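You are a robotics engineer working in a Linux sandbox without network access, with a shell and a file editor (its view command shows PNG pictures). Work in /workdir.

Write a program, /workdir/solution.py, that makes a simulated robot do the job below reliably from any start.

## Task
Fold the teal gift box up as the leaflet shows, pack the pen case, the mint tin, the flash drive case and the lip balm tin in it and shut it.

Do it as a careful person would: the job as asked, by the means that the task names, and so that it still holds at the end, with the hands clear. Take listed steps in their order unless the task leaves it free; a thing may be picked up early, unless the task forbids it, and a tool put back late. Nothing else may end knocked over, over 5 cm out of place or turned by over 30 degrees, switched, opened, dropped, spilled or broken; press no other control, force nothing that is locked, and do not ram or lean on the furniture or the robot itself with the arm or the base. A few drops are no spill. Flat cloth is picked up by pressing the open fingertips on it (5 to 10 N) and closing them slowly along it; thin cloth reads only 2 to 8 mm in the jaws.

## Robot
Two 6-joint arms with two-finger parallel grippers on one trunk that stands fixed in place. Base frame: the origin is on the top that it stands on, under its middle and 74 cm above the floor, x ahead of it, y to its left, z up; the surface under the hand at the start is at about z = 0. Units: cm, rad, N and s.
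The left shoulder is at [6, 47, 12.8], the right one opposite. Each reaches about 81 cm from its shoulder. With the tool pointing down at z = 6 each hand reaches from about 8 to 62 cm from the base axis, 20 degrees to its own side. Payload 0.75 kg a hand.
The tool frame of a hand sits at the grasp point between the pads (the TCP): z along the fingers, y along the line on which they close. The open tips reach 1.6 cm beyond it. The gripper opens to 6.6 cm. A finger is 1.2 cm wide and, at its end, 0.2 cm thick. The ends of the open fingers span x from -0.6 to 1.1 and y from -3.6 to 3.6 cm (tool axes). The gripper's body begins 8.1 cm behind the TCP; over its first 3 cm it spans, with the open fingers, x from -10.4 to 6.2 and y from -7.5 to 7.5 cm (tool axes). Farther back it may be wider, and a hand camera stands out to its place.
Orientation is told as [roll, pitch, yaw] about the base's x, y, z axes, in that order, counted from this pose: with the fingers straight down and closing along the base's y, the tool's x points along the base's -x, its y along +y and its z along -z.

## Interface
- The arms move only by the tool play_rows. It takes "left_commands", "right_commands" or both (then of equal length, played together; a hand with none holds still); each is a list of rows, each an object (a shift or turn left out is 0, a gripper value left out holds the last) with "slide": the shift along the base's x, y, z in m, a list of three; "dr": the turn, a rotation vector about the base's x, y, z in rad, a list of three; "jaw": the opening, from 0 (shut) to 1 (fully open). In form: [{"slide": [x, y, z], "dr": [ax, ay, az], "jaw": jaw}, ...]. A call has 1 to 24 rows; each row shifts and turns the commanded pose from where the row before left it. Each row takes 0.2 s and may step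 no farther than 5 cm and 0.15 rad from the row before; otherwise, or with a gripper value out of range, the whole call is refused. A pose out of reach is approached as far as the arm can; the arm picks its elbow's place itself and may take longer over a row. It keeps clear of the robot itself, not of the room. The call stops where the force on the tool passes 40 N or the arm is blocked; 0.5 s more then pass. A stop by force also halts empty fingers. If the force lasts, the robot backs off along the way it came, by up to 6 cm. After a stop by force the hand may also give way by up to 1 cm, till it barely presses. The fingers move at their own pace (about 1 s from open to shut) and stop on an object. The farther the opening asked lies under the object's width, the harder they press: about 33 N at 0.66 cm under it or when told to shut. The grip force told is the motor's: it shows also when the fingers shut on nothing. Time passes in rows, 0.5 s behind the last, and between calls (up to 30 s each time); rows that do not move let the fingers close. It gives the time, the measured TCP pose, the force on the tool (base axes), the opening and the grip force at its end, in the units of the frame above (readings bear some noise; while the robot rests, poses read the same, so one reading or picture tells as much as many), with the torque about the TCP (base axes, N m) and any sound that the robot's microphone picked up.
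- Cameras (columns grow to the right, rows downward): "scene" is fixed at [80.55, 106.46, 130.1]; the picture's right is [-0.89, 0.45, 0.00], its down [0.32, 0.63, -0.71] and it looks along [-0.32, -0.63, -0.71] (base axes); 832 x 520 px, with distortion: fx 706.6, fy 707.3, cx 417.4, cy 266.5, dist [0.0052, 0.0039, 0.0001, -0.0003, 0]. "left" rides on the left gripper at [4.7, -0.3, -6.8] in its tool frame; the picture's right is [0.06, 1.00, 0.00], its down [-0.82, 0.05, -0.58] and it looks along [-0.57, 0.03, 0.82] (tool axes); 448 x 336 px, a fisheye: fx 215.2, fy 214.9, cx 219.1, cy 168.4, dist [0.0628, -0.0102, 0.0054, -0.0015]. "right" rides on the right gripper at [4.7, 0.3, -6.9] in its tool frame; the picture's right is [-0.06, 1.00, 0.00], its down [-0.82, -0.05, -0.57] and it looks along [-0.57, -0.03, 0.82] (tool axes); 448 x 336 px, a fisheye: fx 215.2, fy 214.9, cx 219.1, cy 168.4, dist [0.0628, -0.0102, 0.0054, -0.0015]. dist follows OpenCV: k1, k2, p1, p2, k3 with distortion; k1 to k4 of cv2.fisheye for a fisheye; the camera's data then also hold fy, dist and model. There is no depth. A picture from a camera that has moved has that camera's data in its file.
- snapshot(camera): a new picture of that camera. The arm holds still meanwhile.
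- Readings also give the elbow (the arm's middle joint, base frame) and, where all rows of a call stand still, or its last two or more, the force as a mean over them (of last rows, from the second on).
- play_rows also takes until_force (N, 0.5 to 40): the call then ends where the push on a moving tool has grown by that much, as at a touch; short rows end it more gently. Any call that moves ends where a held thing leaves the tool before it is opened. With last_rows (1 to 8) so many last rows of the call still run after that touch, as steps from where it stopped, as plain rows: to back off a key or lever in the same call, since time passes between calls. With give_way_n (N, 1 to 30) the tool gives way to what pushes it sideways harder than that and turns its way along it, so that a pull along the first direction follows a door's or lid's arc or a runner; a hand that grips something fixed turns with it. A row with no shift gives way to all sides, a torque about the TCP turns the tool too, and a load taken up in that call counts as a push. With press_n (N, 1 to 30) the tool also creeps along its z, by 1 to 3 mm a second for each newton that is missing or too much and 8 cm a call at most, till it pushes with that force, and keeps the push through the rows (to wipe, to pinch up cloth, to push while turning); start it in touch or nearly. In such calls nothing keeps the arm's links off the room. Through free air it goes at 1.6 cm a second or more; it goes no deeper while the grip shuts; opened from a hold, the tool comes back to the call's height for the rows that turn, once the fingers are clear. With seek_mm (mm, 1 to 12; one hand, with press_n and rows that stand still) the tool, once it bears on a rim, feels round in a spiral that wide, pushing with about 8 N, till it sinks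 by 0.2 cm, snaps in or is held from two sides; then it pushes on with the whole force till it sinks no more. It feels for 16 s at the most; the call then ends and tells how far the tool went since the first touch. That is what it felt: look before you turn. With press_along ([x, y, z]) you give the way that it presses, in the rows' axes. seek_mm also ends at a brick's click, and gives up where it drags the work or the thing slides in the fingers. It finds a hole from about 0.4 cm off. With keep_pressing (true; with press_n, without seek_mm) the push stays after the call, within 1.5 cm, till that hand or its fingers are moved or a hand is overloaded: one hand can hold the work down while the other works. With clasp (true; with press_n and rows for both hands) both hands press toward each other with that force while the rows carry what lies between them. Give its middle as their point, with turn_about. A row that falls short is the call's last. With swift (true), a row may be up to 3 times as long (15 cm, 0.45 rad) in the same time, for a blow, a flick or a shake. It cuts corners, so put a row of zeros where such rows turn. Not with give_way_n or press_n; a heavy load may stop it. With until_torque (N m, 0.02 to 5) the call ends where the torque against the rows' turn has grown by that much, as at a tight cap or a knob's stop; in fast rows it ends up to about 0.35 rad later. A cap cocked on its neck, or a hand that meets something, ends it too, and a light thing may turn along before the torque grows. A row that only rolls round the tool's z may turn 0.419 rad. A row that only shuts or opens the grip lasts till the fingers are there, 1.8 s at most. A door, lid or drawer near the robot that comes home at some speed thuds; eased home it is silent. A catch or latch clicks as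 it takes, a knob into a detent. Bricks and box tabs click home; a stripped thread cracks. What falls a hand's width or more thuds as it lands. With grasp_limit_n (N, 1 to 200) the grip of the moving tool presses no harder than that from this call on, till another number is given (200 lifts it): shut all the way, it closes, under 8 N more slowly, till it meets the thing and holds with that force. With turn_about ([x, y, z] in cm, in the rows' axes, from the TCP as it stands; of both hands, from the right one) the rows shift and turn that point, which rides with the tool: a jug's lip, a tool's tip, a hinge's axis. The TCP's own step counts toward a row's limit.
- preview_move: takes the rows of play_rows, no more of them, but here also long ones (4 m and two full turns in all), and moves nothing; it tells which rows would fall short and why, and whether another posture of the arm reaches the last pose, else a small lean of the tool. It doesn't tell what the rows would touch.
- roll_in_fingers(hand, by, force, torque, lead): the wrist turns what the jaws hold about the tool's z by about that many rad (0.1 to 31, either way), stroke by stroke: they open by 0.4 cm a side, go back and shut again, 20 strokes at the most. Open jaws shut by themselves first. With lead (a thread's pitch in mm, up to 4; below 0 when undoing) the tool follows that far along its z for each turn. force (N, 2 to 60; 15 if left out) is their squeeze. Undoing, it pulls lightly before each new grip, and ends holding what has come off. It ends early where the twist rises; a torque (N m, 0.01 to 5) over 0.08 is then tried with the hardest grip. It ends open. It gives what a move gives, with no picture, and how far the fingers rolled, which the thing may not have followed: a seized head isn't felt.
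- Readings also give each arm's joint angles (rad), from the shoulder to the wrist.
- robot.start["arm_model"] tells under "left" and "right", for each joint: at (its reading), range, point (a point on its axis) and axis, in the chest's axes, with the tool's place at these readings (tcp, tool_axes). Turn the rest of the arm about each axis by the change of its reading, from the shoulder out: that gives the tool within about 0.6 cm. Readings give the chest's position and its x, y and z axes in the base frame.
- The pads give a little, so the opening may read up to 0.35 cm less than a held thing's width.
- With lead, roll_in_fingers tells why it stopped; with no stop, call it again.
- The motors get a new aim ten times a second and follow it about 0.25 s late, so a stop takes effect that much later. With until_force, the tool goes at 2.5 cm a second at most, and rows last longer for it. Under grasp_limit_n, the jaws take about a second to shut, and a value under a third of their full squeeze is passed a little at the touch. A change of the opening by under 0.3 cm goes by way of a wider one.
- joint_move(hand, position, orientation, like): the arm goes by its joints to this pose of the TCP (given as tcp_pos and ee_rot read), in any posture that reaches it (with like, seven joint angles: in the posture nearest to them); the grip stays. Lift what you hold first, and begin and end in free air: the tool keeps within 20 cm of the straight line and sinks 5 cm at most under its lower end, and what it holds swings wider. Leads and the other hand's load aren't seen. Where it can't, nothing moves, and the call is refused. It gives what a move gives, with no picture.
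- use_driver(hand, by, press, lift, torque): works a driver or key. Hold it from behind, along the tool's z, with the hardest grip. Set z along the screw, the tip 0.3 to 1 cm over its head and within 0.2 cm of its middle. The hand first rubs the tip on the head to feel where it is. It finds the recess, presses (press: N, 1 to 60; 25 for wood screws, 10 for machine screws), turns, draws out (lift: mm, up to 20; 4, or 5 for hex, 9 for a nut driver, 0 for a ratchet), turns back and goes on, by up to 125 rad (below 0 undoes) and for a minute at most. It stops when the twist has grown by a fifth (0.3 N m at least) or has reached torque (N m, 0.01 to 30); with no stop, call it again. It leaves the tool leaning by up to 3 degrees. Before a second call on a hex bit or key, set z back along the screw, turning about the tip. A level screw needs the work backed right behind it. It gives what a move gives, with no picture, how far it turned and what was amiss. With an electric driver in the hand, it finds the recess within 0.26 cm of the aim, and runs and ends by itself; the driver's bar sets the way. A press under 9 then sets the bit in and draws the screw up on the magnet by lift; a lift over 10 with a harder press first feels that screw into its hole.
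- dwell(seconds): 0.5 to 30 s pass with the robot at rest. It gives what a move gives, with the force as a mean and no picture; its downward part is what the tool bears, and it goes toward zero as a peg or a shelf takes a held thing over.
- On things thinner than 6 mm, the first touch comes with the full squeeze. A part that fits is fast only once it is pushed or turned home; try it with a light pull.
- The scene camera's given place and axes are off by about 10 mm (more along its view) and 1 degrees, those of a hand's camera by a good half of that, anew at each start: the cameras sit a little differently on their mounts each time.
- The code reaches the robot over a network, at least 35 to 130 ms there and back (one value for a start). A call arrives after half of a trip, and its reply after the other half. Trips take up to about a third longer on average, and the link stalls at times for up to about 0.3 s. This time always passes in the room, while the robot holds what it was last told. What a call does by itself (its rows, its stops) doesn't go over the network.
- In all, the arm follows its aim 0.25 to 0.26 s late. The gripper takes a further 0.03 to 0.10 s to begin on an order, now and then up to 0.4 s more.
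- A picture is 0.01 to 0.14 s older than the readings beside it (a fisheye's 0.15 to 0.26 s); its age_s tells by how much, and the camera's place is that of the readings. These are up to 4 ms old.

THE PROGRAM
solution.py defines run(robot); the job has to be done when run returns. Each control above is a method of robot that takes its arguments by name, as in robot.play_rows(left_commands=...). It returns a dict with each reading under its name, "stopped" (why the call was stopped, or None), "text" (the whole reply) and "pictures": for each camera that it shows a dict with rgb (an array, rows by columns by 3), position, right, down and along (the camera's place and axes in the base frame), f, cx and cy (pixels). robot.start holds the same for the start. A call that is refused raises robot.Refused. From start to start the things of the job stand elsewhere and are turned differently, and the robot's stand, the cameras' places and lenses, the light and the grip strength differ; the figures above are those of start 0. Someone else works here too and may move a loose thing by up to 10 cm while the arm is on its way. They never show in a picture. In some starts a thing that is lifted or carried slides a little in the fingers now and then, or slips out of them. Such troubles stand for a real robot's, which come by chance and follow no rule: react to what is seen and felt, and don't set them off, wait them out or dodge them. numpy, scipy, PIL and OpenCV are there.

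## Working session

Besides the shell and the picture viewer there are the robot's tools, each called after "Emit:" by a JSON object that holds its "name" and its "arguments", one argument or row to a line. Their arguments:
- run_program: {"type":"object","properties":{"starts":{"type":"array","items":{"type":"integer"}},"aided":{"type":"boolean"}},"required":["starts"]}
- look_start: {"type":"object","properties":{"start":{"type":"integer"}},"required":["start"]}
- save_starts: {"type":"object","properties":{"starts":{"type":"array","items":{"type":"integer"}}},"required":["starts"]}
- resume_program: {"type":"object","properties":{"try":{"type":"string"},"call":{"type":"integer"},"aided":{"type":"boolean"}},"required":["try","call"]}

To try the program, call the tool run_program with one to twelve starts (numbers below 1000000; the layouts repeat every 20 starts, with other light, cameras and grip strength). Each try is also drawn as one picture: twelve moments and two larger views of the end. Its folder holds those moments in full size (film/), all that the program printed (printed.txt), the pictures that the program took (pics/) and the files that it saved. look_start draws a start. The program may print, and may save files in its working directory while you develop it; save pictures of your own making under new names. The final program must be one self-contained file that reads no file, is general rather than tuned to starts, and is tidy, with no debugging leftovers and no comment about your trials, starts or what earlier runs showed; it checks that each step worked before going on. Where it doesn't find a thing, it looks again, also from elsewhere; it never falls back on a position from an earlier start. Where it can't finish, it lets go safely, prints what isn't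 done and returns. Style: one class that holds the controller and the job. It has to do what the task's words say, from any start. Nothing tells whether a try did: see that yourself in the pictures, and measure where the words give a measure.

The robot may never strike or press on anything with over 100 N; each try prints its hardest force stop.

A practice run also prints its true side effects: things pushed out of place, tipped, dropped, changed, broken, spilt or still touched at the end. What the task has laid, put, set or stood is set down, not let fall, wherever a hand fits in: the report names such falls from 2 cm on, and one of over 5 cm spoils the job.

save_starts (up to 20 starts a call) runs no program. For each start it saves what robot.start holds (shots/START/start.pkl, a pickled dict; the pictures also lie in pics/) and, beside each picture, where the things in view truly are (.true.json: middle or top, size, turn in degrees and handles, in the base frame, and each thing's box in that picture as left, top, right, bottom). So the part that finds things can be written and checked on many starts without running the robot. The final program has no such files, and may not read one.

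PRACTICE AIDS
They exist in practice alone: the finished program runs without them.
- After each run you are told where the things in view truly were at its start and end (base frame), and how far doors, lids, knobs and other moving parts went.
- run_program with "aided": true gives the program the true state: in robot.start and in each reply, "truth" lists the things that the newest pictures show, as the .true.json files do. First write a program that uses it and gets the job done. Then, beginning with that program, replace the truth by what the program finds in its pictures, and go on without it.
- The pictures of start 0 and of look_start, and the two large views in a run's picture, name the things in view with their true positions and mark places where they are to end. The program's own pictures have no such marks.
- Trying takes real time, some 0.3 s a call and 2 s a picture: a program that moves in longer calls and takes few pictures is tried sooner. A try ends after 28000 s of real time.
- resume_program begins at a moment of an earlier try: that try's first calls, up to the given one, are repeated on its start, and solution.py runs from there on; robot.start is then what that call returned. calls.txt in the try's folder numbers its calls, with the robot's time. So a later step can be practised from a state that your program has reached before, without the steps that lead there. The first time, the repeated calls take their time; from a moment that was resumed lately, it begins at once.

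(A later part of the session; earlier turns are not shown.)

```bash
cd /workdir; sed -n 325,484p src/a_head.py; sed -n 1,146p src/b_ctl.py
```

```text
    out, normal, distance = np.einsum("nij,nj->ni", R, EDGE_OUT), R[:, :, 2], np.linalg.norm(middle - eye, axis=1)
    sight, pixels = (middle - eye) / distance[:, None], project(camera, middle)
    facing = (normal * sight).sum(1)
    framed = ((pixels > 6) & (pixels < np.array(camera["rgb"].shape[1::-1]) - 7)).all(1)
    framed &= ~(ROLLED_IN & (angles["front"] + angles["top"] > 130) | BACK_EARS & (angles["back"] > 80))
    strips = np.nonzero(framed & EDGE_CUT & (-(out * sight).sum(1) * CARD * camera["f"] > 1.5 * distance))[0]
    plain = np.setdiff1d(np.nonzero(framed & (abs(facing) > 0.08))[0], strips)
    index = np.r_[plain, strips, strips]
    side = np.repeat([1, 1, -1], [len(plain), len(strips), len(strips)])
    is_strip, face = np.arange(len(index)) >= len(plain), -(side * np.sign(facing[index]))[:, None] * normal[index]
    along, far = np.cross(normal, out)[index], distance[index]
    beyond = np.cross(along, sight[index])
    onward = np.where(is_strip[:, None], -face, out[index])
    beyond *= (np.sign((beyond * onward).sum(1)) / np.linalg.norm(beyond, axis=1))[:, None]
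    points = middle[index] + CARD / 2 * np.where(EDGE_CUT[index, None], face, beyond)
    before, at, after = np.split(first_panel(frames, eye, np.vstack(
        [points - 0.012 * far[:, None] * beyond, points, points + 0.25 * beyond])), 3)
    covered = (cdist(sight[index], sight[strips]) < 0.25 / distance[strips] + 0.008) & (far[:, None] > distance[strips] + 1)
    slot, nearest = (EDGE_PANEL[index] == 0) & EDGE_CUT[index], 1 - 0.5 / far
    keep = (np.isinf(after) | (is_strip | slot) & (after > nearest)) & (at > nearest) & ~covered.any(1)
    keep &= np.isfinite(before)
    return (points[keep], *across(camera, points[keep], along[keep], beyond[keep]), index[keep], frames)


def teal_ends(maps, pixels, way, reach):
    """How far along each way the teal really ends, and whether it was found within reach."""
    steps = np.arange(-reach - 2, reach + 2.01, 0.5)
    line = pixels[:, None] + way[:, None] * steps[:, None]
    strength, purity, free = (sample(m, line) for m in maps)
    drop = strength[:, 3:-5] - strength[:, 5:-3]
    ends = (purity[:, :-8] > 0.25) & (purity[:, 6:-2] < 0.7 * purity[:, :-8]) & (free[:, 8:] > 0.9)
    score = np.where(ends, drop, 0) * np.exp(-0.5 * (steps[4:-4] / reach) ** 2)
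    rows, best = np.arange(len(pixels)), score.argmax(1)
    found = (score[rows, best] > 4) & (best > 0) & (best < drop.shape[1] - 1)
    a, b, c = (drop[rows, np.clip(best + k, 0, drop.shape[1] - 1)] for k in (-1, 0, 1))
    fine = np.clip(0.5 * (a - c) / np.minimum(a - 2 * b + c, -1e-6), -1, 1)
    return steps[4:-4][best] + 0.5 * fine, found


def fit_box(camera, pivot, angles, prior, start=None):
    """Fit the camera's pose (shift, turn about the pivot) and the hinges' angles to a picture.

    Gives the change of those values, their covariance, and for each panel how many of its
    edge points were in view and how many of those matched.
    """
    maps, information = colour_maps(camera["rgb"]), np.linalg.inv(prior)
    x, covariance = np.zeros(len(prior)) if start is None else start, prior
    for reach in (32, 22, 15, 10, 6, 4, 3, 2.5)[0 if start is None else 4:]:
        R = turn(x[3:6])
        view = carried(camera, R, pivot - R @ pivot + x[:3])
        bent = {name: angles[name] + change for name, change in zip(NAMES, x[6:])}
        points, pixels, way, index, frames = visible_edges(view, bent)
        slope = np.stack([((project(view, points + 0.01 * e) - pixels) * way).sum(1) for e in np.eye(3)], 1) * 100
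        J = np.hstack([-slope, -np.cross(points - pivot - x[:3], slope), np.zeros((len(points), len(NAMES)))])
        for k, name in enumerate(NAMES[1:], 1):
            (axes, shift), (_, point, axis, _) = frames[name], PANELS[name]
            swing = np.cross(axes @ [*axis, 0], points - axes @ [*point, CARD / 2] - shift)
            J[:, 6 + k] = np.radians((swing * slope).sum(1)) * CARRIES[EDGE_PANEL[index], k]
        offset, found = teal_ends(maps, pixels, way, reach)
        step, noise = np.zeros(len(x)), max(reach / 3, 1.0)
        for _ in range(4):
            weight = found / (1 + (2 * (offset - J @ step) / noise) ** 2) / noise ** 2
            covariance = np.linalg.inv(J.T @ (J * weight[:, None]) + information)
            step = covariance @ (J.T @ (weight * offset) - information @ x)
        x = x + step
    in_view = (sample(maps[2], pixels + 2 * way) > 0.9) & (sample(maps[2], pixels - 2 * way) > 0.9)
    matched = found & (abs(offset - J @ step) < 1.2)
    counts = [np.bincount(EDGE_PANEL[index][m], minlength=len(NAMES)) for m in (in_view | matched, matched)]
    return x, covariance, counts[0], counts[1]


def search_box(camera, angles, guess, spans):
    """The box's place and heading near a guess that best explain the teal in a picture."""
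    _, purity, free = colour_maps(camera["rgb"])
    evidence = cv2.GaussianBlur(np.where(purity > 0.25, 1, -free).astype(np.float32), (0, 0), 1.5)
    frames = panel_frames(angles)
    card = np.array([frames[NAMES[k]][0] @ p + frames[NAMES[k]][1]
                     for p, k in zip((EDGE - 0.9 * EDGE_OUT)[::7], EDGE_PANEL[::7])])
    around = np.array([frames[NAMES[k]][0] @ p + frames[NAMES[k]][1]
                       for p, k in zip((EDGE + 1.5 * EDGE_OUT)[::4], EDGE_PANEL[::4])])
    eye = (camera["position"] - [*guess[:2], 0]) @ about(Z, guess[2])
    around = around[np.isinf(first_panel(frames, eye, around))]
    points, sign = np.vstack([card, around]), np.r_[np.ones(len(card)), -np.ones(len(around))]
    best = (-np.inf, guess)
    for (span, sweep), step, swing in ((spans, 2, 8), ((2, 8), 0.5, 2)):
        line, (x, y, yaw) = np.arange(-span, span + 0.01, step), best[1]
        places = np.stack(np.meshgrid(x + line, y + line, 0), -1).reshape(-1, 1, 3)
        for h in yaw + np.arange(-sweep, sweep + 0.01, swing):
            score = sample(evidence, project(camera, places + points @ about(Z, h).T)) @ sign / len(sign)
            if score.max() > best[0]:
                best = (score.max(), np.array([*places[score.argmax(), 0, :2], h]))
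    return best


def spot_box(camera, angles, guess, spans):
    """How well the box's edges fit a picture at the likeliest place near a guess, and that place."""
    place = search_box(camera, angles, guess, spans)[1]
    B, prior = about(Z, place[2]), np.diag(np.r_[1, 1, 0.3, 0.01, 0.01, 0.04, np.ones(len(NAMES))] ** 2)
    view = carried(camera, B.T, -np.r_[place[:2], 0] @ B)
    in_view, matched = fit_box(view, np.zeros(3), angles, prior, np.zeros(len(prior)))[2:]
    return 3 * matched.sum() - in_view.sum(), place


def gift_shade(rgb, colour):
    """How strongly each pixel shows a gift's colour; about 1 on the gift, 0 on grey."""
    image = cv2.GaussianBlur(rgb.astype(np.float32), (0, 0), 0.6)
    red, green, blue = image.transpose(2, 0, 1)
    if colour == "dark":
        light = image.max(2) + np.ptp(image, axis=2) + 10
        return np.clip(np.log(np.percentile(image.max(2), 90) / light), 0, 1.4).astype(np.float32)
    shade = (red - green) / (red + 30) if colour == "red" else (np.minimum(red, green) - blue) / (green + 30)
    return np.clip(shade / 0.6, 0, 1)


def gift_outline(gift):
    """Points round a gift's foot, side by side, and the outward way at each."""
    half, spread = np.array([*gift.size[:2], 0]) / 2, np.linspace(-0.8, 0.8, 7)
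    if gift.round:
        outward = np.array([heading(side + 45 * t) for side in range(0, 360, 90) for t in spread])
        return outward * half, outward
    outward = np.repeat([X, Y, -X, -Y], len(spread), 0)
    return (outward + np.cross(Z, outward) * np.tile(spread, 4)[:, None]) * half, outward


def find_gift(camera, gift, around, span, floor, sides=4):
    """The place and heading near a guess where a gift's outline shows best, and how well.

    The score rests on the weakest of so many of its sides; the round tin has a white lid.
    """
    shade, (outline, outward) = gift_shade(camera["rgb"], gift.colour), gift_outline(gift)

    unlike_lid = shade + 0.5 * gift_shade(camera["rgb"], "dark") if gift.round else 1 - shade

    def mean_on_top(image, points):
        return sample(image, project(camera, points + gift.size[2] * Z)).mean(1)

    def rate(places, yaw, gap):
        R = about(Z, yaw)
        edge, out = places + outline @ R.T, outward @ R.T
        edge[..., 2] += gift.size[2] * (((camera["position"] - edge) * out).sum(-1) < 0)
        pixels = [project(camera, edge + k * out) for k in (gap, -gap, -min(gap, 0.2))]
        outer, inner, rim = (sample(shade, p) for p in pixels)
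        framed = ((pixels[0] > 2) & (pixels[0] < np.array(shade.shape[::-1]) - 3)).all(-1)
        contrast = np.sort(((np.maximum(inner, rim) - outer) * framed).reshape(len(places), 4, -1).mean(2))[:, -sides:]
        filled = (0.9 if gift.round else 1.4) - 2 * mean_on_top(unlike_lid, places + 0.55 * outline @ R.T)
        weakest = (2.5 if gift.round else 0.8) * contrast[:, 0] + 0.1 * contrast.mean(1)
        return np.min([weakest, contrast.mean(1), filled], 0)

    pose, scores = np.array([*around[:2], 0.0]), []
    for span, step, sweep, swing, gap in ((span, 0.4, 90, 8, 0.6), (0.6, 0.15, 8, 2, 0.35), (0.2, 0.05, 2, 0.7, 0.2)):
        line = np.arange(-span, span + 0.01, step)
        places = np.stack(np.meshgrid(pose[0] + line, pose[1] + line, floor), -1).reshape(-1, 1, 3)
        if not gift.round:
            inside, beyond = (mean_on_top(shade, places + radius * outward) for radius in (1, 7.5))
            places = places[np.argsort(beyond - np.minimum(inside, 0.7))[:3500]]
        yaws = [0] if gift.round else pose[2] + np.arange(-sweep, sweep + 0.01, swing)
        rated = np.array([rate(places, yaw, gap) for yaw in yaws])
        k, i = np.unravel_index(rated.argmax(), rated.shape)
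        pose, scores = np.array([*places[i, 0, :2], yaws[k]]), scores + [rated.max()]
    return pose, max(scores)

class BoxPacker:
    """Holds the two-arm controller, what is known of the box, and the job."""

    def __init__(self, robot):
        self.robot, self.reading = robot, robot.start
        self.arms = {hand: self.new_arm(hand, k) for k, hand in enumerate(("left", "right"))}
        # One filter holds the box's place and heading, then the errors of both arms.
        self.state = np.zeros(3 + 2 * len(ARM_SIGMA))
        self.covariance = np.diag(np.r_[2, 2, 3, ARM_SIGMA, ARM_SIGMA] ** 2)
        self.angles = dict.fromkeys(NAMES, 0.0)
        self.doubt = dict.fromkeys(NAMES, 0.2)
        self.near, self.far = "right", "left"  # the hands on the box's -v and +v sides
        self.berths = self.berth = self.held = None
        self.clicks = 0
        for hand in self.arms:
            self.read(hand)
            self.arms[hand].command = self.read_pose(hand)
            self.hold_here(hand)

    # ------------------------------------------------------------ arms

    def new_arm(self, hand, number):
        model, chest = self.reading["arm_model"][hand], np.array([0, 0, 12.8])
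        axes = np.array(model["axis"], float)[JOINTS]
        left, _, right = np.linalg.svd(np.array(model["tool_axes"]).T)
        first = 3 + number * len(ARM_SIGMA)
        return SimpleNamespace(
            at=np.array(model["at"])[JOINTS], axes=axes / np.linalg.norm(axes, axis=1)[:, None],
            points=np.array(model["point"])[JOINTS] + chest, tcp=np.array(model["tcp"]) + chest,
            tool=left @ right, limits=np.array(model["range"])[JOINTS], mount=None,
            errors=slice(first, first + len(ARM_SIGMA)), drift=np.zeros(6), trim=np.zeros(3))

    def call(self, control, **arguments):
        try:
            reply = getattr(self.robot, control)(**arguments)
        except self.robot.Refused as refusal:
            raise Trouble(f"{control} was refused: {refusal}") from None
        self.clicks += reply["text"].count("click")
        if control != "snapshot":
            self.reading = reply
            for hand in self.arms:
                self.read(hand)
        return reply

    def read_pose(self, hand):
        turned = Rotation.from_euler("xyz", self.reading[hand + "_ee_rot"]).as_matrix()
        return np.array(self.reading[hand + "_tcp_pos"], float), turned @ DOWN

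    def read(self, hand):
        arm = self.arms[hand]
        rough = np.array(self.reading[hand + "_joint angles"])[JOINTS]
        arm.q = inverse(lambda q: forward(arm, q), *self.read_pose(hand), rough)[0]
        arm.opening, arm.force = self.reading[hand + "_opening"], np.array(self.reading[hand + "_contact_force"])

    def hold_here(self, hand):
        """Plan on from where the arm has come to rest."""
        arm = self.arms[hand]
        arm.goal, arm.aim, arm.push, arm.trim = arm.q.copy(), arm.q.copy(), np.zeros(3), np.zeros(3)

    def box_frame(self, state=None):
        x, y, yaw = (self.state if state is None else state)[:3]
        return about(Z, yaw), np.array([x, y, 0])

    def tool_pose(self, hand, q=None, state=None):
        """The tool's true place, axes and Jacobian in the box's frame."""
        arm, (B, origin) = self.arms[hand], self.box_frame(state)
        p, R, J = actual(arm, arm.q if q is None else q, (self.state if state is None else state)[arm.errors])
        return (p - origin) @ B, B.T @ R, np.vstack([B.T @ J[:3], B.T @ J[3:]])

    def tip(self, hand, finger=0, q=None):
        """Where a fingertip (-1 or 1), or the point between them, is."""
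        p, R, _ = self.tool_pose(hand, q)
        return p + R @ (TIP + finger * self.arms[hand].opening / 2 * Y)

    def posture(self, hand, p, R):
        """Joint angles for a tool pose, with the wrist unflipped; None if out of reach."""
        arm, (B, origin) = self.arms[hand], self.box_frame()
        wrist = B @ (p - 20 * R[:, 2]) + origin - arm.points[1]
        waist, x_axis, way = np.arctan2(wrist[1], wrist[0]), B @ R[:, 0], arm.axes[0, 2]
        seed = np.array([way * waist, 0.3, 1.6, 0, 1.2, way * (waist - np.arctan2(-x_axis[1], -x_axis[0]))])
        q, miss = inverse(lambda q: self.tool_pose(hand, q), p, R, seed)
        q = (q + np.pi) % (2 * np.pi) - np.pi
        inside = (q > arm.limits[:, 0] + 0.08).all() and (q < arm.limits[:, 1] - 0.08).all()
        return q if miss < 0.05 and inside and q[2] > 0.3 and q[4] > 0.15 else None

    def off_robot(self, hand, p, R):
        """How far a gripper's body stays off the robot's pole and its own arm's foot."""
        body, (B, origin) = p + BODY @ R.T, self.box_frame()
        around = (body @ B.T + origin)[:, :2]
        return min((np.linalg.norm(around, axis=1) - np.where(body[:, 2] < 14, 4, 2.8)).min(),
                   np.linalg.norm(around - self.arms[hand].points[1, :2], axis=1).min() - 9)

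    def clearance(self, hand, p, R):
        """How far a gripper's body stays off the table, the card, the other gripper and the robot."""
        body, (other, axes, _) = p + BODY @ R.T, self.tool_pose("left" if hand == "right" else "right")
        return min(body[:, 2].min(), cdist(body, edge_places(panel_frames(self.angles))[::3]).min() - 0.7,
                   cdist(body, other + BODY @ axes.T).min() - 2, self.off_robot(hand, p, R))

    def ease(self, hand, poses):
        """How well an arm gets through tool poses (1 is at ease, under 0 strained), and its joint path."""
        arm, q, worst, path = self.arms[hand], self.posture(hand, *poses[0]), 1.0, []
        for p, R in poses if q is not None else []:
            q, miss = inverse(lambda a: self.tool_pose(hand, a), p, R, q)
            inside = min((q - arm.limits[:, 0]).min(), (arm.limits[:, 1] - q).min())
            worst = min(worst, (inside - 0.08) / 0.3, (q[2] - 0.4) / 0.6, (q[4] - 0.2) / 0.4,
                        (self.clearance(hand, p, R) - 0.7) / 1.5, 2 - 20 * miss)
            path.append(q)
        return (worst if path else -9), path

    def passes(self, hand, path):
        """Whether the robot's own preview lets an arm through a joint path."""
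        arm = self.arms[hand]
        path = [*np.linspace(arm.goal, path[0], 5)[1:-1], *path]
        poses = [arm.command] + [forward(arm, q)[:2] for q in path]
        rows = [{"slide": list((p - p0) / 100), "dr": list(turn_of(R @ R0.T))}
                for (p0, R0), (p, R) in zip(poses, poses[1:])]
        text = self.robot.preview_move(**{hand + "_commands": rows})["text"]
        self.note('preview', text[:200]) if 'every row is in reach' not in text else 0
        return "short by" not in text

    def choose(self, hand, options, poses_of):
        """The option, out of (cost, option) pairs, whose tool poses suit the arm best."""
        rated = []
        for cost, option in options:
            ease, path = self.ease(hand, poses_of(option))
            rated.append((ease - cost, option, path))
        rated.sort(key=lambda r: -r[0])
        for ease, option, path in rated[:8]:
            if ease > -0.8 and self.passes(hand, path):
                self.note('choose', round(ease, 2), option)
                return option
        raise Trouble(f"the {hand} hand cannot reach its work")

    def play(self, plans, trim=True, **options):
        """Play rows of (joint goal, push on the world, jaw), making up for sag and friction."""
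        rows, source = {hand: [] for hand in plans}, []
        for k in range(max(map(len, plans.values()))):
            steps = {}
            for hand, plan in plans.items():
                arm, (q, push, jaw) = self.arms[hand], plan[min(k, len(plan) - 1)]
                _, _, J, weight = forward(arm, q)
                arm.trim = arm.trim * np.exp(-np.linalg.norm(J[:3] @ (q - arm.goal)) / 8)
                aim = q + J[:3].T @ (self.box_frame()[0] @ push) / 100 / STIFFNESS
                moving = abs(aim - arm.aim) > np.radians(0.06)
                arm.drift = np.where(moving, np.sign(aim - arm.aim), arm.drift)
```

```bash
cd /workdir; cat src/c_job.py
```

```text
    # ------------------------------------------------------------ card

    def spot(self, name, at, angles=None, behind=0.0):
        """Where a point of the flat blank is with some hinges at other angles, or so far off its outer face."""
        R, shift = panel_frames({**self.angles, **(angles or {})})[name]
        return R @ [*at, CARD / 2 - behind] + shift

    def slope(self, name):
        """How steeply a panel stands."""
        return sum(self.angles[n] for n in NAMES if carried_by(name, n))

    def pin(self, hand, at, R, force=20):
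        """Hold the box down with the open fingertips."""
        self.fly(hand, (*at, 1.5), R, JAW)
        self.touch(hand, at, R, 0, CARD + 0.5 * abs(R[2, 0]))
        self.play({hand: [(self.arms[hand].goal, -k * force * Z, None) for k in (0.5, 1)]})

    def stance(self, hand, name, places):
        """The place on a flat panel's hinge, and the way to hold the hand there, for folding it up."""
        axis = PANELS[name][2]
        out = np.array([-axis[1], axis[0], 0.0])
        toward = np.degrees(np.arctan2(out[1], out[0]))

        def poses(option):
            hinge = self.spot(PANELS[name][0], option[0])
            axes = [leaning(toward, tilt, *option[1:]) for tilt in (8, 8, -10, -30, -48)]
            tips = hinge + np.array([3 * out + 8 * Z] + 4 * [1.5 * Z])
            return [(tip - R @ TIP, R) for tip, R in zip(tips, axes)]

        place, spin, aside = self.choose(hand, [
            (abs(aside) / 30 + 0.1 * k, (place, spin, aside))
            for k, place in enumerate(places) for spin in (0, 180) for aside in (0, -12, 12, -24, 24)], poses)
        return SimpleNamespace(
            out=out, outer=1 if spin else -1, corner=abs(np.sin(np.radians(aside))) / 2,
            axes=lambda tilt: leaning(toward, tilt, spin, aside),
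            hinge=lambda: self.spot(PANELS[name][0], place) * [1, 1, 0])

    def lever(self, hand, name, st, span, inset, rim, last=-44):
        """Lift a panel: one fingertip presses behind its hinge, the other's pad tilts its far end up.

        The pad bears at a span from the hinge; on its way down it passes a rim (out, up). The squeeze
        is light, so that the pressing finger does not slide.
        """
        arm, slope, gap = self.arms[hand], self.slope(name), min(JAW, span + inset + 0.7)
        first, snug = np.degrees(CARD / gap) + 0.3, span + inset / 2
        at = st.hinge() + (CARD + st.corner) * Z - inset * st.out
        wide = max(0.0, rim[0] + 0.5 + inset - gap) * st.out

        def pose(tilt, opening, shift=0, push=None):
            return at + shift - st.axes(tilt) @ (TIP - st.outer * opening / 2 * Y), st.axes(tilt), push

        self.trace(hand, [at + wide + (rim[1] + k) * Z for k in (1.5, -1) if rim[1] + k > 1],
                   st.axes(first), -st.outer, jaw=gap)
        self.touch(hand, at[:2], st.axes(first), -st.outer, at[2])
        self.play({hand: self.line(hand, [pose(first + 0.2, snug, 0, -2 * Z)], 0.2, snug)}, grasp_limit_n=16)
        self.rec(hand, 'P')
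        for force in (12, 20):
            if arm.force[2] < 18:
                self.play({hand: [(arm.goal, -force * Z, None)]})
        self.grip(hand, 0, 7.5)
        self.rec(hand, 'G')
        at[:2] = self.tip(hand, -st.outer)[:2]
        tilts = np.r_[first - 1, first - 2.5, np.linspace(first - 4.5, last, 14)]
        pushes = [-np.interp(tilt, (last, -20), (19, 23)) * Z - 5 * st.out for tilt in tilts]
        poses = [pose(tilt, arm.opening - 0.1, 0, push) for tilt, push in zip(tilts, pushes)]
        self.play({hand: self.line(hand, poses, jaw=0)}, grasp_limit_n=9)
        self.rec(hand, 'R')
        if arm.opening > span - 1.8:
            self.wait(8)
            self.expect(name, 0.55 * (slope - last), 8)
        tilt = -np.degrees(np.arcsin(st.outer * self.tool_pose(hand)[1][2, 1]))
        away = [pose(t, arm.opening, up * Z + out * st.out) for t, up, out in ((tilt, 0.5, 0.3), (tilt, 1.5, 0.5), (tilt / 2, 4, 0))]
        self.play({hand: self.line(hand, away, jaw=arm.opening + 1)}, grasp_limit_n=200)

    def crease(self, hand, name, st, width, last, hold, first=8):
        """Grip a raised panel and bend it well over, so that it springs back to about upright."""
        arm, R, slope = self.arms[hand], st.axes(first), self.slope(name)
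        edge = width * np.cos(np.radians(slope)) + 0.5
        gap = edge + 0.3
        low = st.hinge() + (edge - gap / 2) * st.out + (0.2 + st.corner + gap / 2 * np.sin(np.radians(first))) * Z
        self.trace(hand, [low + k * Z for k in (width, 2, 0.8, 0)], R, jaw=gap, step=1, trim=False)
        axis = np.cross(Z, st.out)
        down = R[:, 2] - (R[:, 2] @ axis) * axis
        for k in range(6):
            # The panel lifts the hand as the jaws straighten it; the hand follows it over the hinge.
            height = self.tip(hand)[2] + (k == 0)
            over = st.hinge() + (CARD / 2 + st.corner) * Z + down * (height - st.corner - CARD / 2) / down[2]
            self.hold_here(hand)
            self.play({hand: self.line(hand, [(over - R @ TIP, R, -6 * Z)], 0.6, 0)}, grasp_limit_n=200)
            if k and arm.force[2] < 13:
                break
        hinge, (p, axes, _) = self.tip(hand) - down * (self.tip(hand)[2] - CARD / 2) / down[2], self.tool_pose(hand)

        def pose(tilt, push=None):
            return hinge - st.axes(tilt) @ axes.T @ (hinge - p), st.axes(tilt), push

        self.play({hand: self.line(hand, [pose(t, -8 * Z) for t in np.linspace(first, last, 10)])})
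        self.rec(hand, 'crease')
        held, rest = self.holds_card(hand), 0.57 * (90 - last)
        if held:
            self.wait(hold)
        self.play({hand: self.line(hand, [pose(t) for t in np.linspace(last, 90 - rest, 4)])}, False)
        self.let_go(hand)
        self.expect(name, rest if held else slope, 4 if held else 15)
        return held

    def holds_card(self, hand):
        return 0.1 < self.arms[hand].opening < 0.6

    def sweep(self, hand, poses, step=2.5):
        """Go through tool poses with card in or against the fingers."""
        self.play({hand: self.line(hand, [(p, R, None) for p, R in poses], step)}, trim=False)

    def let_go(self, hand):
        """Open a little and draw the fingers out along the tool."""
        self.grip(hand, self.arms[hand].opening + 2)
        self.trace(hand, self.tip(hand) - 4.5 * self.tool_pose(hand)[1][:, 2])

    def fold_up(self, hand, name, places, width, inset=1.2, last=-41, hold=15):
        """Fold a flat panel up with one hand; gives the stance that it took."""
        st = self.stance(hand, name, places)
        for attempt in range(14):
            over = st.hinge() + width / 2 * st.out + (2.5 + width * np.sin(np.radians(self.slope(name)))) * Z
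            self.fly(hand, over, st.axes(4), 6, 5 if np.linalg.norm((self.tip(hand) - over)[:2]) < 5 else 9)
            self.look(hand, *[name] * (attempt > 0), slip=2)
            if self.slope(name) > 0.5 * (90 - last):
                return st
            if self.adrift() > 2.2:
                self.slide(*self.berth)
                st = self.stance(hand, name, places)
            elif self.slope(name) < (18 if width > 4 else 33):
                rim = width * heading(self.slope(name))[:2]
                self.lever(hand, name, st, rim[0], inset, rim)
            elif self.crease(hand, name, st, width, last, hold):
                return st
        raise Trouble(f"the {name} does not come up")

    def spanning(self, hand, st, stages, push=None):
        """Rows that put the two fingertips at (outer, inner) places, stage by stage."""
        arm, plan = self.arms[hand], []
        start = arm.goal, arm.push
        for outer, inner in stages:
            gap = outer - inner
            jaw, R = np.linalg.norm(gap), st.axes(-np.degrees(np.arctan2(gap[2], gap @ st.out)))
            plan += self.line(hand, [((outer + inner) / 2 - R @ TIP, R, push)], 0.6, jaw)
            arm.goal, arm.push = plan[-1][:2]
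        arm.goal, arm.push = start
        return plan

    def flatten(self, hand, name, st, width, last=166):
        """Press a raised panel down onto its parent, so that it springs back to just past upright."""
        arm, radius = self.arms[hand], width - 0.9
        inner = st.hinge() - (width + 0.6) * st.out + (CARD + st.corner) * Z

        def outer(angle):
            c, s, _ = heading(angle)
            return st.hinge() + (radius * c + CARD / 2 * s) * st.out + (radius * s + CARD / 2 * (1 - c) + st.corner) * Z

        R = st.axes(-20)
        self.trace(hand, inner + 4.5 * Z, R, -st.outer, jaw=JAW)
        self.touch(hand, inner[:2], R, -st.outer, inner[2])
        inner[2] = self.tip(hand, -st.outer)[2]
        self.expect(name, 0.58 * last, 8)
        self.play({hand: [(arm.goal, -14 * Z, None)]})
        for angle in (80, 102, 122, 138, 152, last):
            self.play({hand: self.spanning(hand, st, [(outer(angle), inner)], -16 * Z)})
        self.rec(hand, 'flat')
        self.wait(8)
        self.play({hand: self.spanning(hand, st, [(outer(a), inner) for a in (138, 102, 70)], -8 * Z)})
        self.trace(hand, self.tip(hand) + 5 * Z)

    def astride(self, name, at, way, angles=None, above=0.0):
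        """The tool's pose with the fingers either side of a panel, or drawn back from it."""
        toward = 180 if name == "flap" else 90 * np.sign(at[1])
        R = panel_frames({**self.angles, **(angles or {})})[name][0] @ leaning(toward, 90, *way)
        return self.spot(name, at, angles) - R @ (TIP + above * Z), R

    def clasp(self, hand, name, at, way, slip):
        """Grip a standing panel from above."""
        p, R = self.astride(name, at, way, above=5.5)
        self.fly(hand, p + R @ TIP, R, 4.4, 9)
        self.look(hand, slip=slip)
        self.take_hold(hand, name, at, way)

    def take_hold(self, hand, name, at, way, angles=None):
        self.play({hand: self.line(hand, [(*self.astride(name, at, way, angles, a), None) for a in (3.5, 1, 0)], 1.2)})
        self.grip(hand, 0)
        self.rec(hand, 'clasp', name)
        if not self.holds_card(hand):
            raise Trouble(f"the {hand} hand missed the {name}")

    def hold_side(self, hand, name, end):
        """Grip a side wall in its middle (0) or toward an end (-1 or 1), leaning that way to leave room."""
        holds = [((u, 11.6 if "+" in name else -11.6), way) for u in (-3, 0, 3) for _, way in ways(15)]
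        hold = self.choose(
            hand, [(0.3 + abs(at[0] - 3 * end) / 6 + end * self.astride(name, at, way)[1][0, 2], (at, way))
                   for at, way in holds], lambda hold: [self.astride(name, *hold, above=a) for a in (7, 0)])
        self.clasp(hand, name, *hold, slip=1.5)

    def press_over(self, hand, name, last=160):
        """Push a raised side wall nearly flat, so that it springs back to upright."""
        sign = 1 if "+" in name else -1

        def poses(way, angles, behind=CARD / 2):
            R = leaning(90 * sign, *way)
            finger = TIP + (1 if way[1] else -1) * 2.5 * Y
            return [(self.spot(name, (0, 13.1 * sign), {name: a}, behind) - R @ finger, R) for a in angles]

        way = self.choose(
            hand, [(abs(aside) / 40 + abs(tilt - 30) / 40, (tilt, spin, aside))
                   for tilt in (20, 30) for spin in (0, 180) for aside in (0, -15, 15)],
            lambda way: poses(way, (60, 110, last)))
        p, R = poses(way, [self.angles[name] - 8], 1.0)[0]
        self.fly(hand, p + R @ TIP + 3 * Z, R, 5, 9)
        self.look(hand)
        arc = poses(way, [self.angles[name] - 8], 1.0) + poses(way, np.linspace(self.angles[name], last - 24, 8))
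        self.sweep(hand, arc, 1.0)
        for pose in poses(way, last - np.array([16, 10, 5, 0])):
            if np.linalg.norm(self.arms[hand].force) < 28:
                self.play({hand: self.line(hand, [(*pose, -5 * Z)])}, False)
            self.wait(2.5)
            self.rec(hand, 'over')
        self.sweep(hand, poses(way, np.linspace(last, 80, 7)), 1.0)
        self.trace(hand, self.tip(hand) + 4 * Z)
        self.rec(hand, 'rest')
        self.expect(name, 90, 2)
        for ear in ("front ear" + name[-1], "back ear" + name[-1]):
            self.expect(ear, self.angles[ear] - 18, 10)

    def fold_ear(self, hand, name, top=158):
        """Grip an ear and turn it well over about its hinge."""
        hinge = PANELS[name][1][0]
        at, rest = (hinge + 3.7 * np.sign(hinge), 12.6 if "+" in name else -12.6), 0.57 * top
        way = self.choose(
            hand, ways(24), lambda way: [self.astride(name, at, way, above=6)]
            + [self.astride(name, at, way, {name: a}) for a in np.linspace(self.angles[name], top, 10)])
        self.clasp(hand, name, at, way, slip=0.5)
        self.sweep(hand, [self.astride(name, at, way, {name: a}) for a in np.linspace(self.angles[name], top, 14)])
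        self.rec(hand, 'ear')
        held = self.holds_card(hand)
        self.wait(5)
        self.sweep(hand, [self.astride(name, at, way, {name: a}) for a in np.linspace(top, rest, 6)])
        self.let_go(hand)
        self.rec(hand, 'rest')
        self.expect(name, rest, 5)
        if not held:
            raise Trouble(f"the {name} slipped from the fingers")
```

```bash
cd /workdir; cat src/d_job.py
```

```text
    # ------------------------------------------------------------ folding

    def locate(self, *unsure):
        """Find the box in the scene's picture, then measure it and the arms with the hands' cameras."""
        for hand in self.arms:
            self.park(hand)
        camera = self.call("snapshot", camera="scene")["pictures"]["scene"]
        shapes = [{**self.angles, **rest} for rest in LID_RESTS if "lid" in unsure] or [self.angles]
        guesses = [(self.state[:3], (14, 32))] if self.berths else [
            (np.array([22, 0, yaw]), (30, 40)) for yaw in (-90, 0, 90, 180)]
        _, self.state[:3], self.angles = max(((*spot_box(camera, shape, *guess), shape)
                                              for shape in shapes for guess in guesses), key=lambda found: found[0])
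        self.loosen(2, 3)
        self.near, self.far = ("right", "left") if self.box_frame()[0][1, 1] > 0 else ("left", "right")
        self.doubt.update(dict.fromkeys(unsure, 10))
        if not self.berths:
            self.view_from((0, -15, 14), 0, (0, 15, 14), 180)
            self.view_from((3, -11, 7), 70, (2, 14, 7), 240)
            self.berth = self.state[0], abs(self.state[1])
            self.berths = self.plan_berths(self.state[0])
        else:
            self.view_from((0, -15, 14), 0, (-4, 19, 14), -90, unsure)

    def lid_ahead(self):
        """Whether the lid points away from the robot."""
        return self.box_frame()[0][0, 0] < 0

    def plan_berths(self, x):
        """Where the box is to stand for each part of the job: so far ahead, and so far toward the near hand.

        The hands need room from the robot's pole; the leaflet may stand just beyond the blank.
        """
        if self.lid_ahead():
            return {"far side": (x, 19.2), "back ear": (x + 0.5, 17.5), "lid": (x - 3, 17.5), "back": (x + 1.5, 20),
                    "front ear": (x + 14, 12), "front": (x + 14, 16), "roll": (x + 14, 15), "pack": (x + 11, 9)}
        ears, rest = max(24.5, x + 1.5), (max(30, x + 4.5), 16)
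        return {"far side": self.berth, "back ear": (ears, 20.3 - 0.36 * ears), "front": (x + 4.5, 16),
                "roll": rest, "lid": rest, "back": rest, "pack": (29.5, 7.5)}

    def view_from(self, near_tip, near_spin, far_tip, far_spin, unsure=()):
        """Look at the box with both hands, and make out the hinges that are in doubt."""
        near, far = self.near, self.far
        self.play({near: self.outlook(near, near_tip, leaning(-90, 15, near_spin)),
                   far: self.outlook(far, far_tip, leaning(90, 25, far_spin))})
        hinges = () if "lid" in unsure else unsure
        self.look(near, *hinges)
        if "lid" in unsure:
            camera = self.without_pole(self.picture(far))
            self.doubt.update(back=3, lid=5, flap=3)
            self.angles = max(({**self.angles, **rest} for rest in LID_RESTS),
                              key=lambda shape: self.match(far, camera, shape, self.doubt).score)
        self.look(far, *hinges)

    def sides(self):
        self.park(self.far)
        for name, v in (("side-", -9.65), ("side+", 9.65)):
            if self.angles[name] < 65:
                if name == "side+" and self.lid_ahead():
                    self.make_room("far side")
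                self.fold_up(self.near, name, [(u, v) for u in (0, 3, -3)], 4.7)

    def ears(self, sign, ends):
        """Set one side wall upright and turn its ears in, while the other hand holds the other wall."""
        hand, holder, other = (self.far, self.near, "-") if sign == "+" else (self.near, self.far, "+")
        ears = [end + sign for end in ends]
        if sign == "+":
            self.slide(*self.berths[ends[0]])
        view = ((0, 11, 11), leaning(90, 25, -90)) if sign == "+" else ((0, -11, 11), leaning(-90, 15, -90))
        for top in (158, 162, 166):
            for ear in ears:
                if self.angles[ear] < 86:
                    self.hold_side(holder, "side" + other, 1 if "back" in ear else -1)
                    if self.angles["side" + sign] < 84:
                        self.press_over(hand, "side" + sign)
                    self.fold_ear(hand, ear, top)
                    self.let_go(holder)
                    self.play({hand: self.outlook(hand, *view)})
                    self.look(hand, ear, slip=1)
            if min(self.angles[ear] for ear in ears) >= 86:
                return
        raise Trouble("the ears do not stay turned in")

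    def front(self):
        """Crease the inner wall, then lift the front wall off the table."""
        near = self.near
        self.slide(*self.berths["front"])
        if self.angles["inner"] < 65:
            self.fold_up(near, "inner", [(12.5, 0), (12.5, -1.5)], 4.45, 0.4)

        def rim():
            return self.spot("inner", (16.95, 0))[[0, 2]] - [7.15, 0]

        for attempt in range(10):
            if self.adrift() > 2.2:
                self.slide(*self.berth)
            st = self.stance(near, "front", [(7.15, 0)])
            self.fly(near, st.hinge() + 3.3 * X + (rim()[1] + 2) * Z, st.axes(4), JAW, 9)
            self.look(near, *["front"] * (attempt > 0), slip=2)
            if self.angles["front"] > 20:
                return
            self.lever(near, "front", st, self.spot("top", (12.5, 0))[0] - 7, 0.3, rim())
        raise Trouble("the front wall does not come up")

    def to_berth(self):
        """The shift and turn that bring the box to its berth; it can be turned square only by a wall."""
        (ahead, aside), side = self.berth, np.sign(self.arms[self.near].points[1, 1])
        square = -askew(self.state[2]) if self.angles["side-"] > 65 else 0
        return np.array([ahead - self.state[0], side * aside - self.state[1], square])

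    def adrift(self):
        """How far the box is from its berth; under 1 it is well placed."""
        way = self.to_berth()
        return max(np.linalg.norm(way[:2]) / 1.5, abs(way[2]) / 3.5)

    def slide(self, ahead, aside):
        """Draw the empty box to a new berth, so far ahead of the robot and so far toward the near hand."""
        near, self.berth = self.near, (ahead, aside)
        self.park(self.far)
        for count in range(5):
            self.play({near: self.outlook(near, (0, -2, 9), leaning(-90, 8, -90), 11)})
            self.look(near, slip=2)
            if self.adrift() < 1 + 0.2 * count:
                return
            if self.angles["side-"] > 65:
                self.hold_side(near, "side-", 0)
            else:
                self.pin(near, (0, 0), self.tool_pose(near, self.arms[near].goal)[1], force=10)
            way, (p, axes, _) = self.to_berth(), self.tool_pose(near, self.arms[near].goal)
            shift, turned = np.array([*way[:2], 0]) @ self.box_frame()[0], about(Z, way[2])
            self.play({near: self.line(near, [(turned @ p + shift, turned @ axes, self.arms[near].push)], 1.0)})
            self.state[:3] += way
            self.let_go(near)
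        raise Trouble("the box does not follow the hand")

    def make_room(self, work):
        """Have the box in its berth for a part of the job, and the far hand out of the way."""
        self.berth = self.berths[work]
        if self.adrift() > 1.2:
            self.slide(*self.berth)
        self.park(self.far)

    def roll(self):
        """Stand the front wall up, roll the inner wall over the ears and press its tabs into their slots."""
        near, far, clicks = self.near, self.far, self.clicks
        self.make_room("roll")
        if self.angles["top"] < 70 or self.angles["front"] < 80:
            R = leaning(85 if self.lid_ahead() else 125, 31, -90)
            self.fly(near, (15, -10, 11), leaning(0, 15))
            self.fly(far, (-3, 3, 10), R, JAW)
            self.look(far)
            self.pin(far, (-3, 0.5), R)
            self.tuck_inner()
            self.trace(far, self.tip(far) + 8 * Z)
            self.press_tabs()
            self.hold_here(near)
            self.grip(near, JAW)
            self.trace(near, self.tip(near) + 7 * Z)
            if self.clicks == clicks:
                for name, angle in (("front", 55), ("top", 40), ("inner", 80)):
                    self.expect(name, angle, 15)
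                raise Trouble("the tabs did not click home")
        for name, angle in (("front", 89.5), ("top", 79), ("inner", 100), ("front ear+", 90), ("front ear-", 90)):
            self.expect(name, angle, 0.3)
        for name in ("side+", "side-"):
            self.expect(name, 90, 1)

    def tuck_inner(self):
        """One finger lifts the front wall; the other then folds the inner wall down behind it."""
        near, v = self.near, -2.0

        def pose(tip, tilt, way):
            R = leaning(0, tilt, *way)
            return tip - R @ (TIP + JAW / 2 * Y), R

        def front(angle):
            return self.spot("front", (10.9, v), {"front": angle}, 0.2)

        way = self.choose(near, ways(30, [180]), lambda way: [pose(np.array([13, v, z]), 42, way) for z in (8, 1.4)]
                          + [pose(front(90) - z * Z, tilt, way) for tilt, z in ((42, 0), (20, 0), (0, 2))])
        st = SimpleNamespace(out=X, axes=lambda tilt: leaning(0, tilt, *way))
        p, R = pose(np.array([14, v, 7]), 42, way)
        self.fly(near, p + R @ TIP, R, JAW)
        self.look(near)
        knee = self.spot("top", (12.5, v))
        tips = [knee + (1.2, 0, 1), knee + (1.0, 0, -1), *map(front, np.linspace(self.angles["front"] + 5, 92, 7))]
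        self.sweep(near, [pose(tip, 42, way) for tip in tips], 0.8)
        self.rec(near, 'up')
        for top, inner, tilt, down in ((0, 62, 42, 0), (3, 85, 30, 8), (6, 105, 16, 8), (9, 122, 6, 5),
                                       (14, 136, 0, 3), (40, 126, 0, 2), (75, 102, 0, 2)):
            tip = self.spot("inner", (16.1, v), {"front": 90, "top": top, "inner": inner}, CARD / 2)
            outer = np.array([7.25, v, tip[2] - (7.25 - tip[0]) * np.tan(np.radians(tilt))])
            self.play({near: self.spanning(near, st, [(outer, tip)], (-3, 0, -down))}, trim=False)
        self.grip(near, 0)
        self.hold_here(near)
        self.play({near: [(self.arms[near].goal, np.zeros(3), None)]}, trim=False)
        self.rec(near, 'pinched')
        if not 0.5 < self.arms[near].opening < 1.6:
            raise Trouble("the inner wall did not fold down behind the front wall")
        for name, angle in (("front", 90), ("top", 58), ("inner", 122)):
            self.expect(name, angle, 6)

    def press_tabs(self):
        """Press on the rolled wall's top while the near hand guides it loosely, until the tabs click."""
        near, far, at, clicks = self.near, self.far, np.array([6.65, 6.0, 0]), self.clicks
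        lean = self.choose(far, [(tilt / 100 + cost, (90, tilt, *way)) for tilt in (20, 30, 40) for cost, way in ways(12)],
                           lambda lean: [tip_at(at + z * Z, leaning(*lean)) for z in (9, 5)])
        R = leaning(*lean)
        self.fly(far, at + 7.5 * Z, R, 5, 8)
        self.look(far, slip=1)
        for gap in (0.93, 0.85):
            self.grip(near, gap, 12)
            self.trace(far, [at + z * Z for z in (6.2, 5.8, 5.5)], R, trim=False, step=0.5, jaw=0)
            for force in (10, 16, 21, 26, 30, 34, 37):
                if (self.clicks == clicks or force < 28) and np.linalg.norm(self.arms[far].force) < 32:
                    self.trace(far, at + 5.3 * Z, R, push=force * np.array([0, -0.25, -1]), trim=False)
                    self.wait(3)
                    self.rec(far, 'press', force, self.arms[near].opening)
            self.trace(far, at + 6.5 * Z, R, step=0.6)
            if self.clicks > clicks:
                break
            self.grip(near, 0)
        self.trace(far, at + (0, 2, 9), R)

    def wing(self, sign):
        name, v = "wing" + sign, 9.25 if sign == "+" else -9.25
        self.make_room("lid")
        st = self.fold_up(self.near, name, [(u, v) for u in (-19.7, -18)], 3.65, hold=0.5)
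        self.look(self.near, slip=2)
        for last in (166, 170, 174):
            if self.angles[name] < 90:
                self.flatten(self.near, name, st, 3.65, last)
                self.fly(self.near, st.hinge() - 4 * st.out + 9 * Z, st.axes(0), JAW, 8)
                self.look(self.near, name, slip=1)
        if self.angles[name] < 88:
            raise Trouble("a wing of the lid does not stay up")

    def flap(self):
        """The flap is bent only half over: its spring is what holds the lid shut."""
        self.make_room("lid")
        self.fold_up(self.near, "flap", [(-25.2, v) for v in (0, -2)], 3.8, last=-20, hold=6)

    def hold_rim(self, u=3.9):
        """Hold the box down by the top of its far side wall, out of the lid's way."""
        far, at = self.far, np.array([u, 8.7, 4.4])
        R = leaning(*self.choose(far, [(abs(tilt - 48) / 15, (90, tilt, -90)) for tilt in (36, 42, 48)],
                                 lambda lean: [tip_at(at + z * Z, leaning(*lean)) for z in (5, 0)]))
        self.fly(far, at + (0, -3, 6), R, JAW)
        self.look(far, slip=2)
        self.trace(far, [at + z * Z for z in (2, 1.2, 0.7, 0.2)], R, step=0.8, trim=False, jaw=4)
        self.hold_here(far)
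        self.play({far: [(self.arms[far].goal, force * np.array([0, -0.2, -1]), None) for force in (8, 16)]})
        self.rec(far, 'rim', self.tip(far))
        if self.tip(far)[2] < 4:
            raise Trouble("the hand missed the box's rim")

    def raise_back(self):
        """Lift the lid by its flap until the back wall stands; it then rests half open."""
        near, far, at = self.near, self.far, (-26.6, 3)
        if self.angles["back"] > 30:
            return

        def bent(back):  # next to the leaflet the flap is held upright
            return {"back": back, "lid": min(8, back / 3), "flap": max(self.angles["flap"], upright - back)}

        def arc(way, first, last, count):
            return [self.astride("flap", at, way, bent(back)) for back in np.linspace(first, last, count)]

        upright = 85 if self.lid_ahead() else 0
        self.make_room("back")
        self.fly(near, (-22, -6, 12), leaning(-90, 10))
        self.hold_rim(-1.5 if self.lid_ahead() else 3.9)
        way = self.choose(near, ways(30), lambda way: [self.astride("flap", at, way, bent(0), 6)] + arc(way, 0, 86, 5))
        R = self.astride("flap", at, way, bent(0))[1]
        self.fly(near, (-19, 0, 10), R, JAW)
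        self.look(near, slip=0.5)
        self.trace(near, self.spot("flap", at) + 5 * Z, R, jaw=4.4 if upright else 3.5)
        self.take_hold(near, "flap", at, way, bent(0) if upright else None)
        self.sweep(near, arc(way, self.angles["back"], 86, 16))
        self.rec(near, 'up')
        self.wait(5)
        self.sweep(near, arc(way, 86, 42, 7))
        self.let_go(near)
        self.expect("back", 42, 6)
        self.expect("lid", 0, 2)
        self.trace(far, self.tip(far) + (0, -3, 6))
        self.look(far, "back")
        if self.angles["back"] < 30:
            raise Trouble("the back wall did not come up")
        self.trace(near, self.tip(near) + (0, -14, 0))

    def stop_behind(self):
        """Set the far hand's shut fingers behind the back wall, to keep the box from sliding back."""
        far, at = self.far, np.array([-7.85, 2.5, 3.0])
        R = leaning(*self.choose(
            far, [((150 - toward) / 100 + (38 - tilt) / 40, (toward, tilt, -90)) for toward in (120, 135, 150) for tilt in (30, 38)],
            lambda lean: [tip_at(at + shift, leaning(*lean)) for shift in (np.array([-3, 0, 4]), 0)]))
        self.trace(far, [self.tip(far) + (0, 0.3, 1.5), self.tip(far) + (0, 5, 5)], step=1)
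        self.fly(far, (-11, 15, 10), R, JAW, 10)
        self.trace(far, at + (-4, 2, 6), R)
        self.look(far, slip=1)
        self.trace(far, [at + (-3, 0, 3), at - X], R, jaw=0, step=1)
        self.trace(far, at, R, step=0.4)

    def nudge(self, aside):
        """Push the packed box by its far wall until it stands so far toward the near hand."""
        far, R, u = self.far, leaning(90, 24, -90), -2.5
        way = aside - abs(self.state[1])
        if way > 2:
            self.park(self.near)
            self.fly(far, (u, 11.5, 9), R, JAW)
            self.look(far, slip=1.5)
            self.trace(far, [(u, 11.5, 3), (u, 10.3 - way, 3)], R, step=1)
            self.state[:2] -= way * self.box_frame()[0][:2, 1]
            self.trace(far, [(u, 11.5, 4), (u, 11.5, 9)], R)

    def shut(self):
        """One finger pushes the lid over from behind; the other tucks the flap in behind the front wall."""
        near, far, v = self.near, self.far, 1.5
        if self.is_shut():
            return
        self.nudge(9 if self.lid_ahead() else 15)
        self.hold_rim()

        def behind(back, lid):
            if back + lid < 90:
                return self.spot("lid", (-25.2, v), {"back": back, "lid": lid}) - (0.2, 0, 2.8)
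            return self.spot("lid", (-22.4, v), {"back": back, "lid": lid}, 0.2)

        def pose(tip, tilt, way):
            R = leaning(0, tilt, *way)
            return tip - R @ (TIP + JAW / 2 * Y), R

        def pinch(lid, outer, push):
            self.play({near: self.spanning(near, st, [(outer, behind(90, lid))], push)}, trim=False)
            self.rec(near, lid)
            if self.tip(near)[2] > self.tip(near, q=self.arms[near].goal)[2] + 1.3:
                raise Trouble("the flap does not go in behind the front wall")

        bent = min(self.angles["lid"], 52)
        tips = [behind(back, self.angles["lid"]) for back in np.linspace(self.angles["back"], 90, 7)]
        tips = [tips[0] - 1.5 * X, *tips, *(behind(90, lid) for lid in np.linspace(bent, 52, 6))]
        way = self.choose(near, ways(12, [0])[:2], lambda way: [pose(tip, 0, way) for tip in tips[::3]])
        st = SimpleNamespace(out=X, axes=lambda tilt: leaning(0, tilt, *way))
        p, R = pose(tips[0], 0, way)
        self.fly(near, p + R @ TIP, R, JAW, 21)
        self.expect("back", 90, 0.5)
        self.expect("lid", 50, 6)
        self.sweep(near, [pose(tip, 0, way) for tip in tips], 1.2)
        self.rec(near, 'half')
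        self.stop_behind()
        self.sweep(near, [pose(behind(90, lid), 0, way) for lid in (55, 58, 61)], 1.2)
        self.rec(near, 61)
        for lid, flap in ((62, 56), (63, 76), (64, 92), (66, 104)):
            pinch(lid, self.spot("flap", (-28.3, v), {"lid": lid, "flap": flap}, CARD / 2), ((55 - flap) / 12, 0, -3))
        for lid, u, z in ((69, 5.6, 6.5), (73, 5.5, 5.9), (76, 5.6, 5.9)):
            pinch(lid, np.array([u, v, z]), (-4, 0, -4))
        for lid, u in ((79, 6.2), (83, 6.6), (87, 7.0), (90, 7.0)):
            pinch(lid, np.array([u, v, 5.8]), -5 * Z)
        self.play({near: [(self.arms[near].goal, -8 * Z, None)]})
        self.trace(far, [self.tip(far) + (-2, 0, 2), self.tip(far) + (-3, 6, 7)])
        self.wait(5)
        self.trace(near, self.tip(near) + 8 * Z, step=0.6)
        self.wait(10)
        self.locate("back", "lid")
        if not self.is_shut():
            raise Trouble("the lid did not stay shut")

    def is_shut(self):
        return self.angles["back"] > 80 and self.slope("lid") > 174
```

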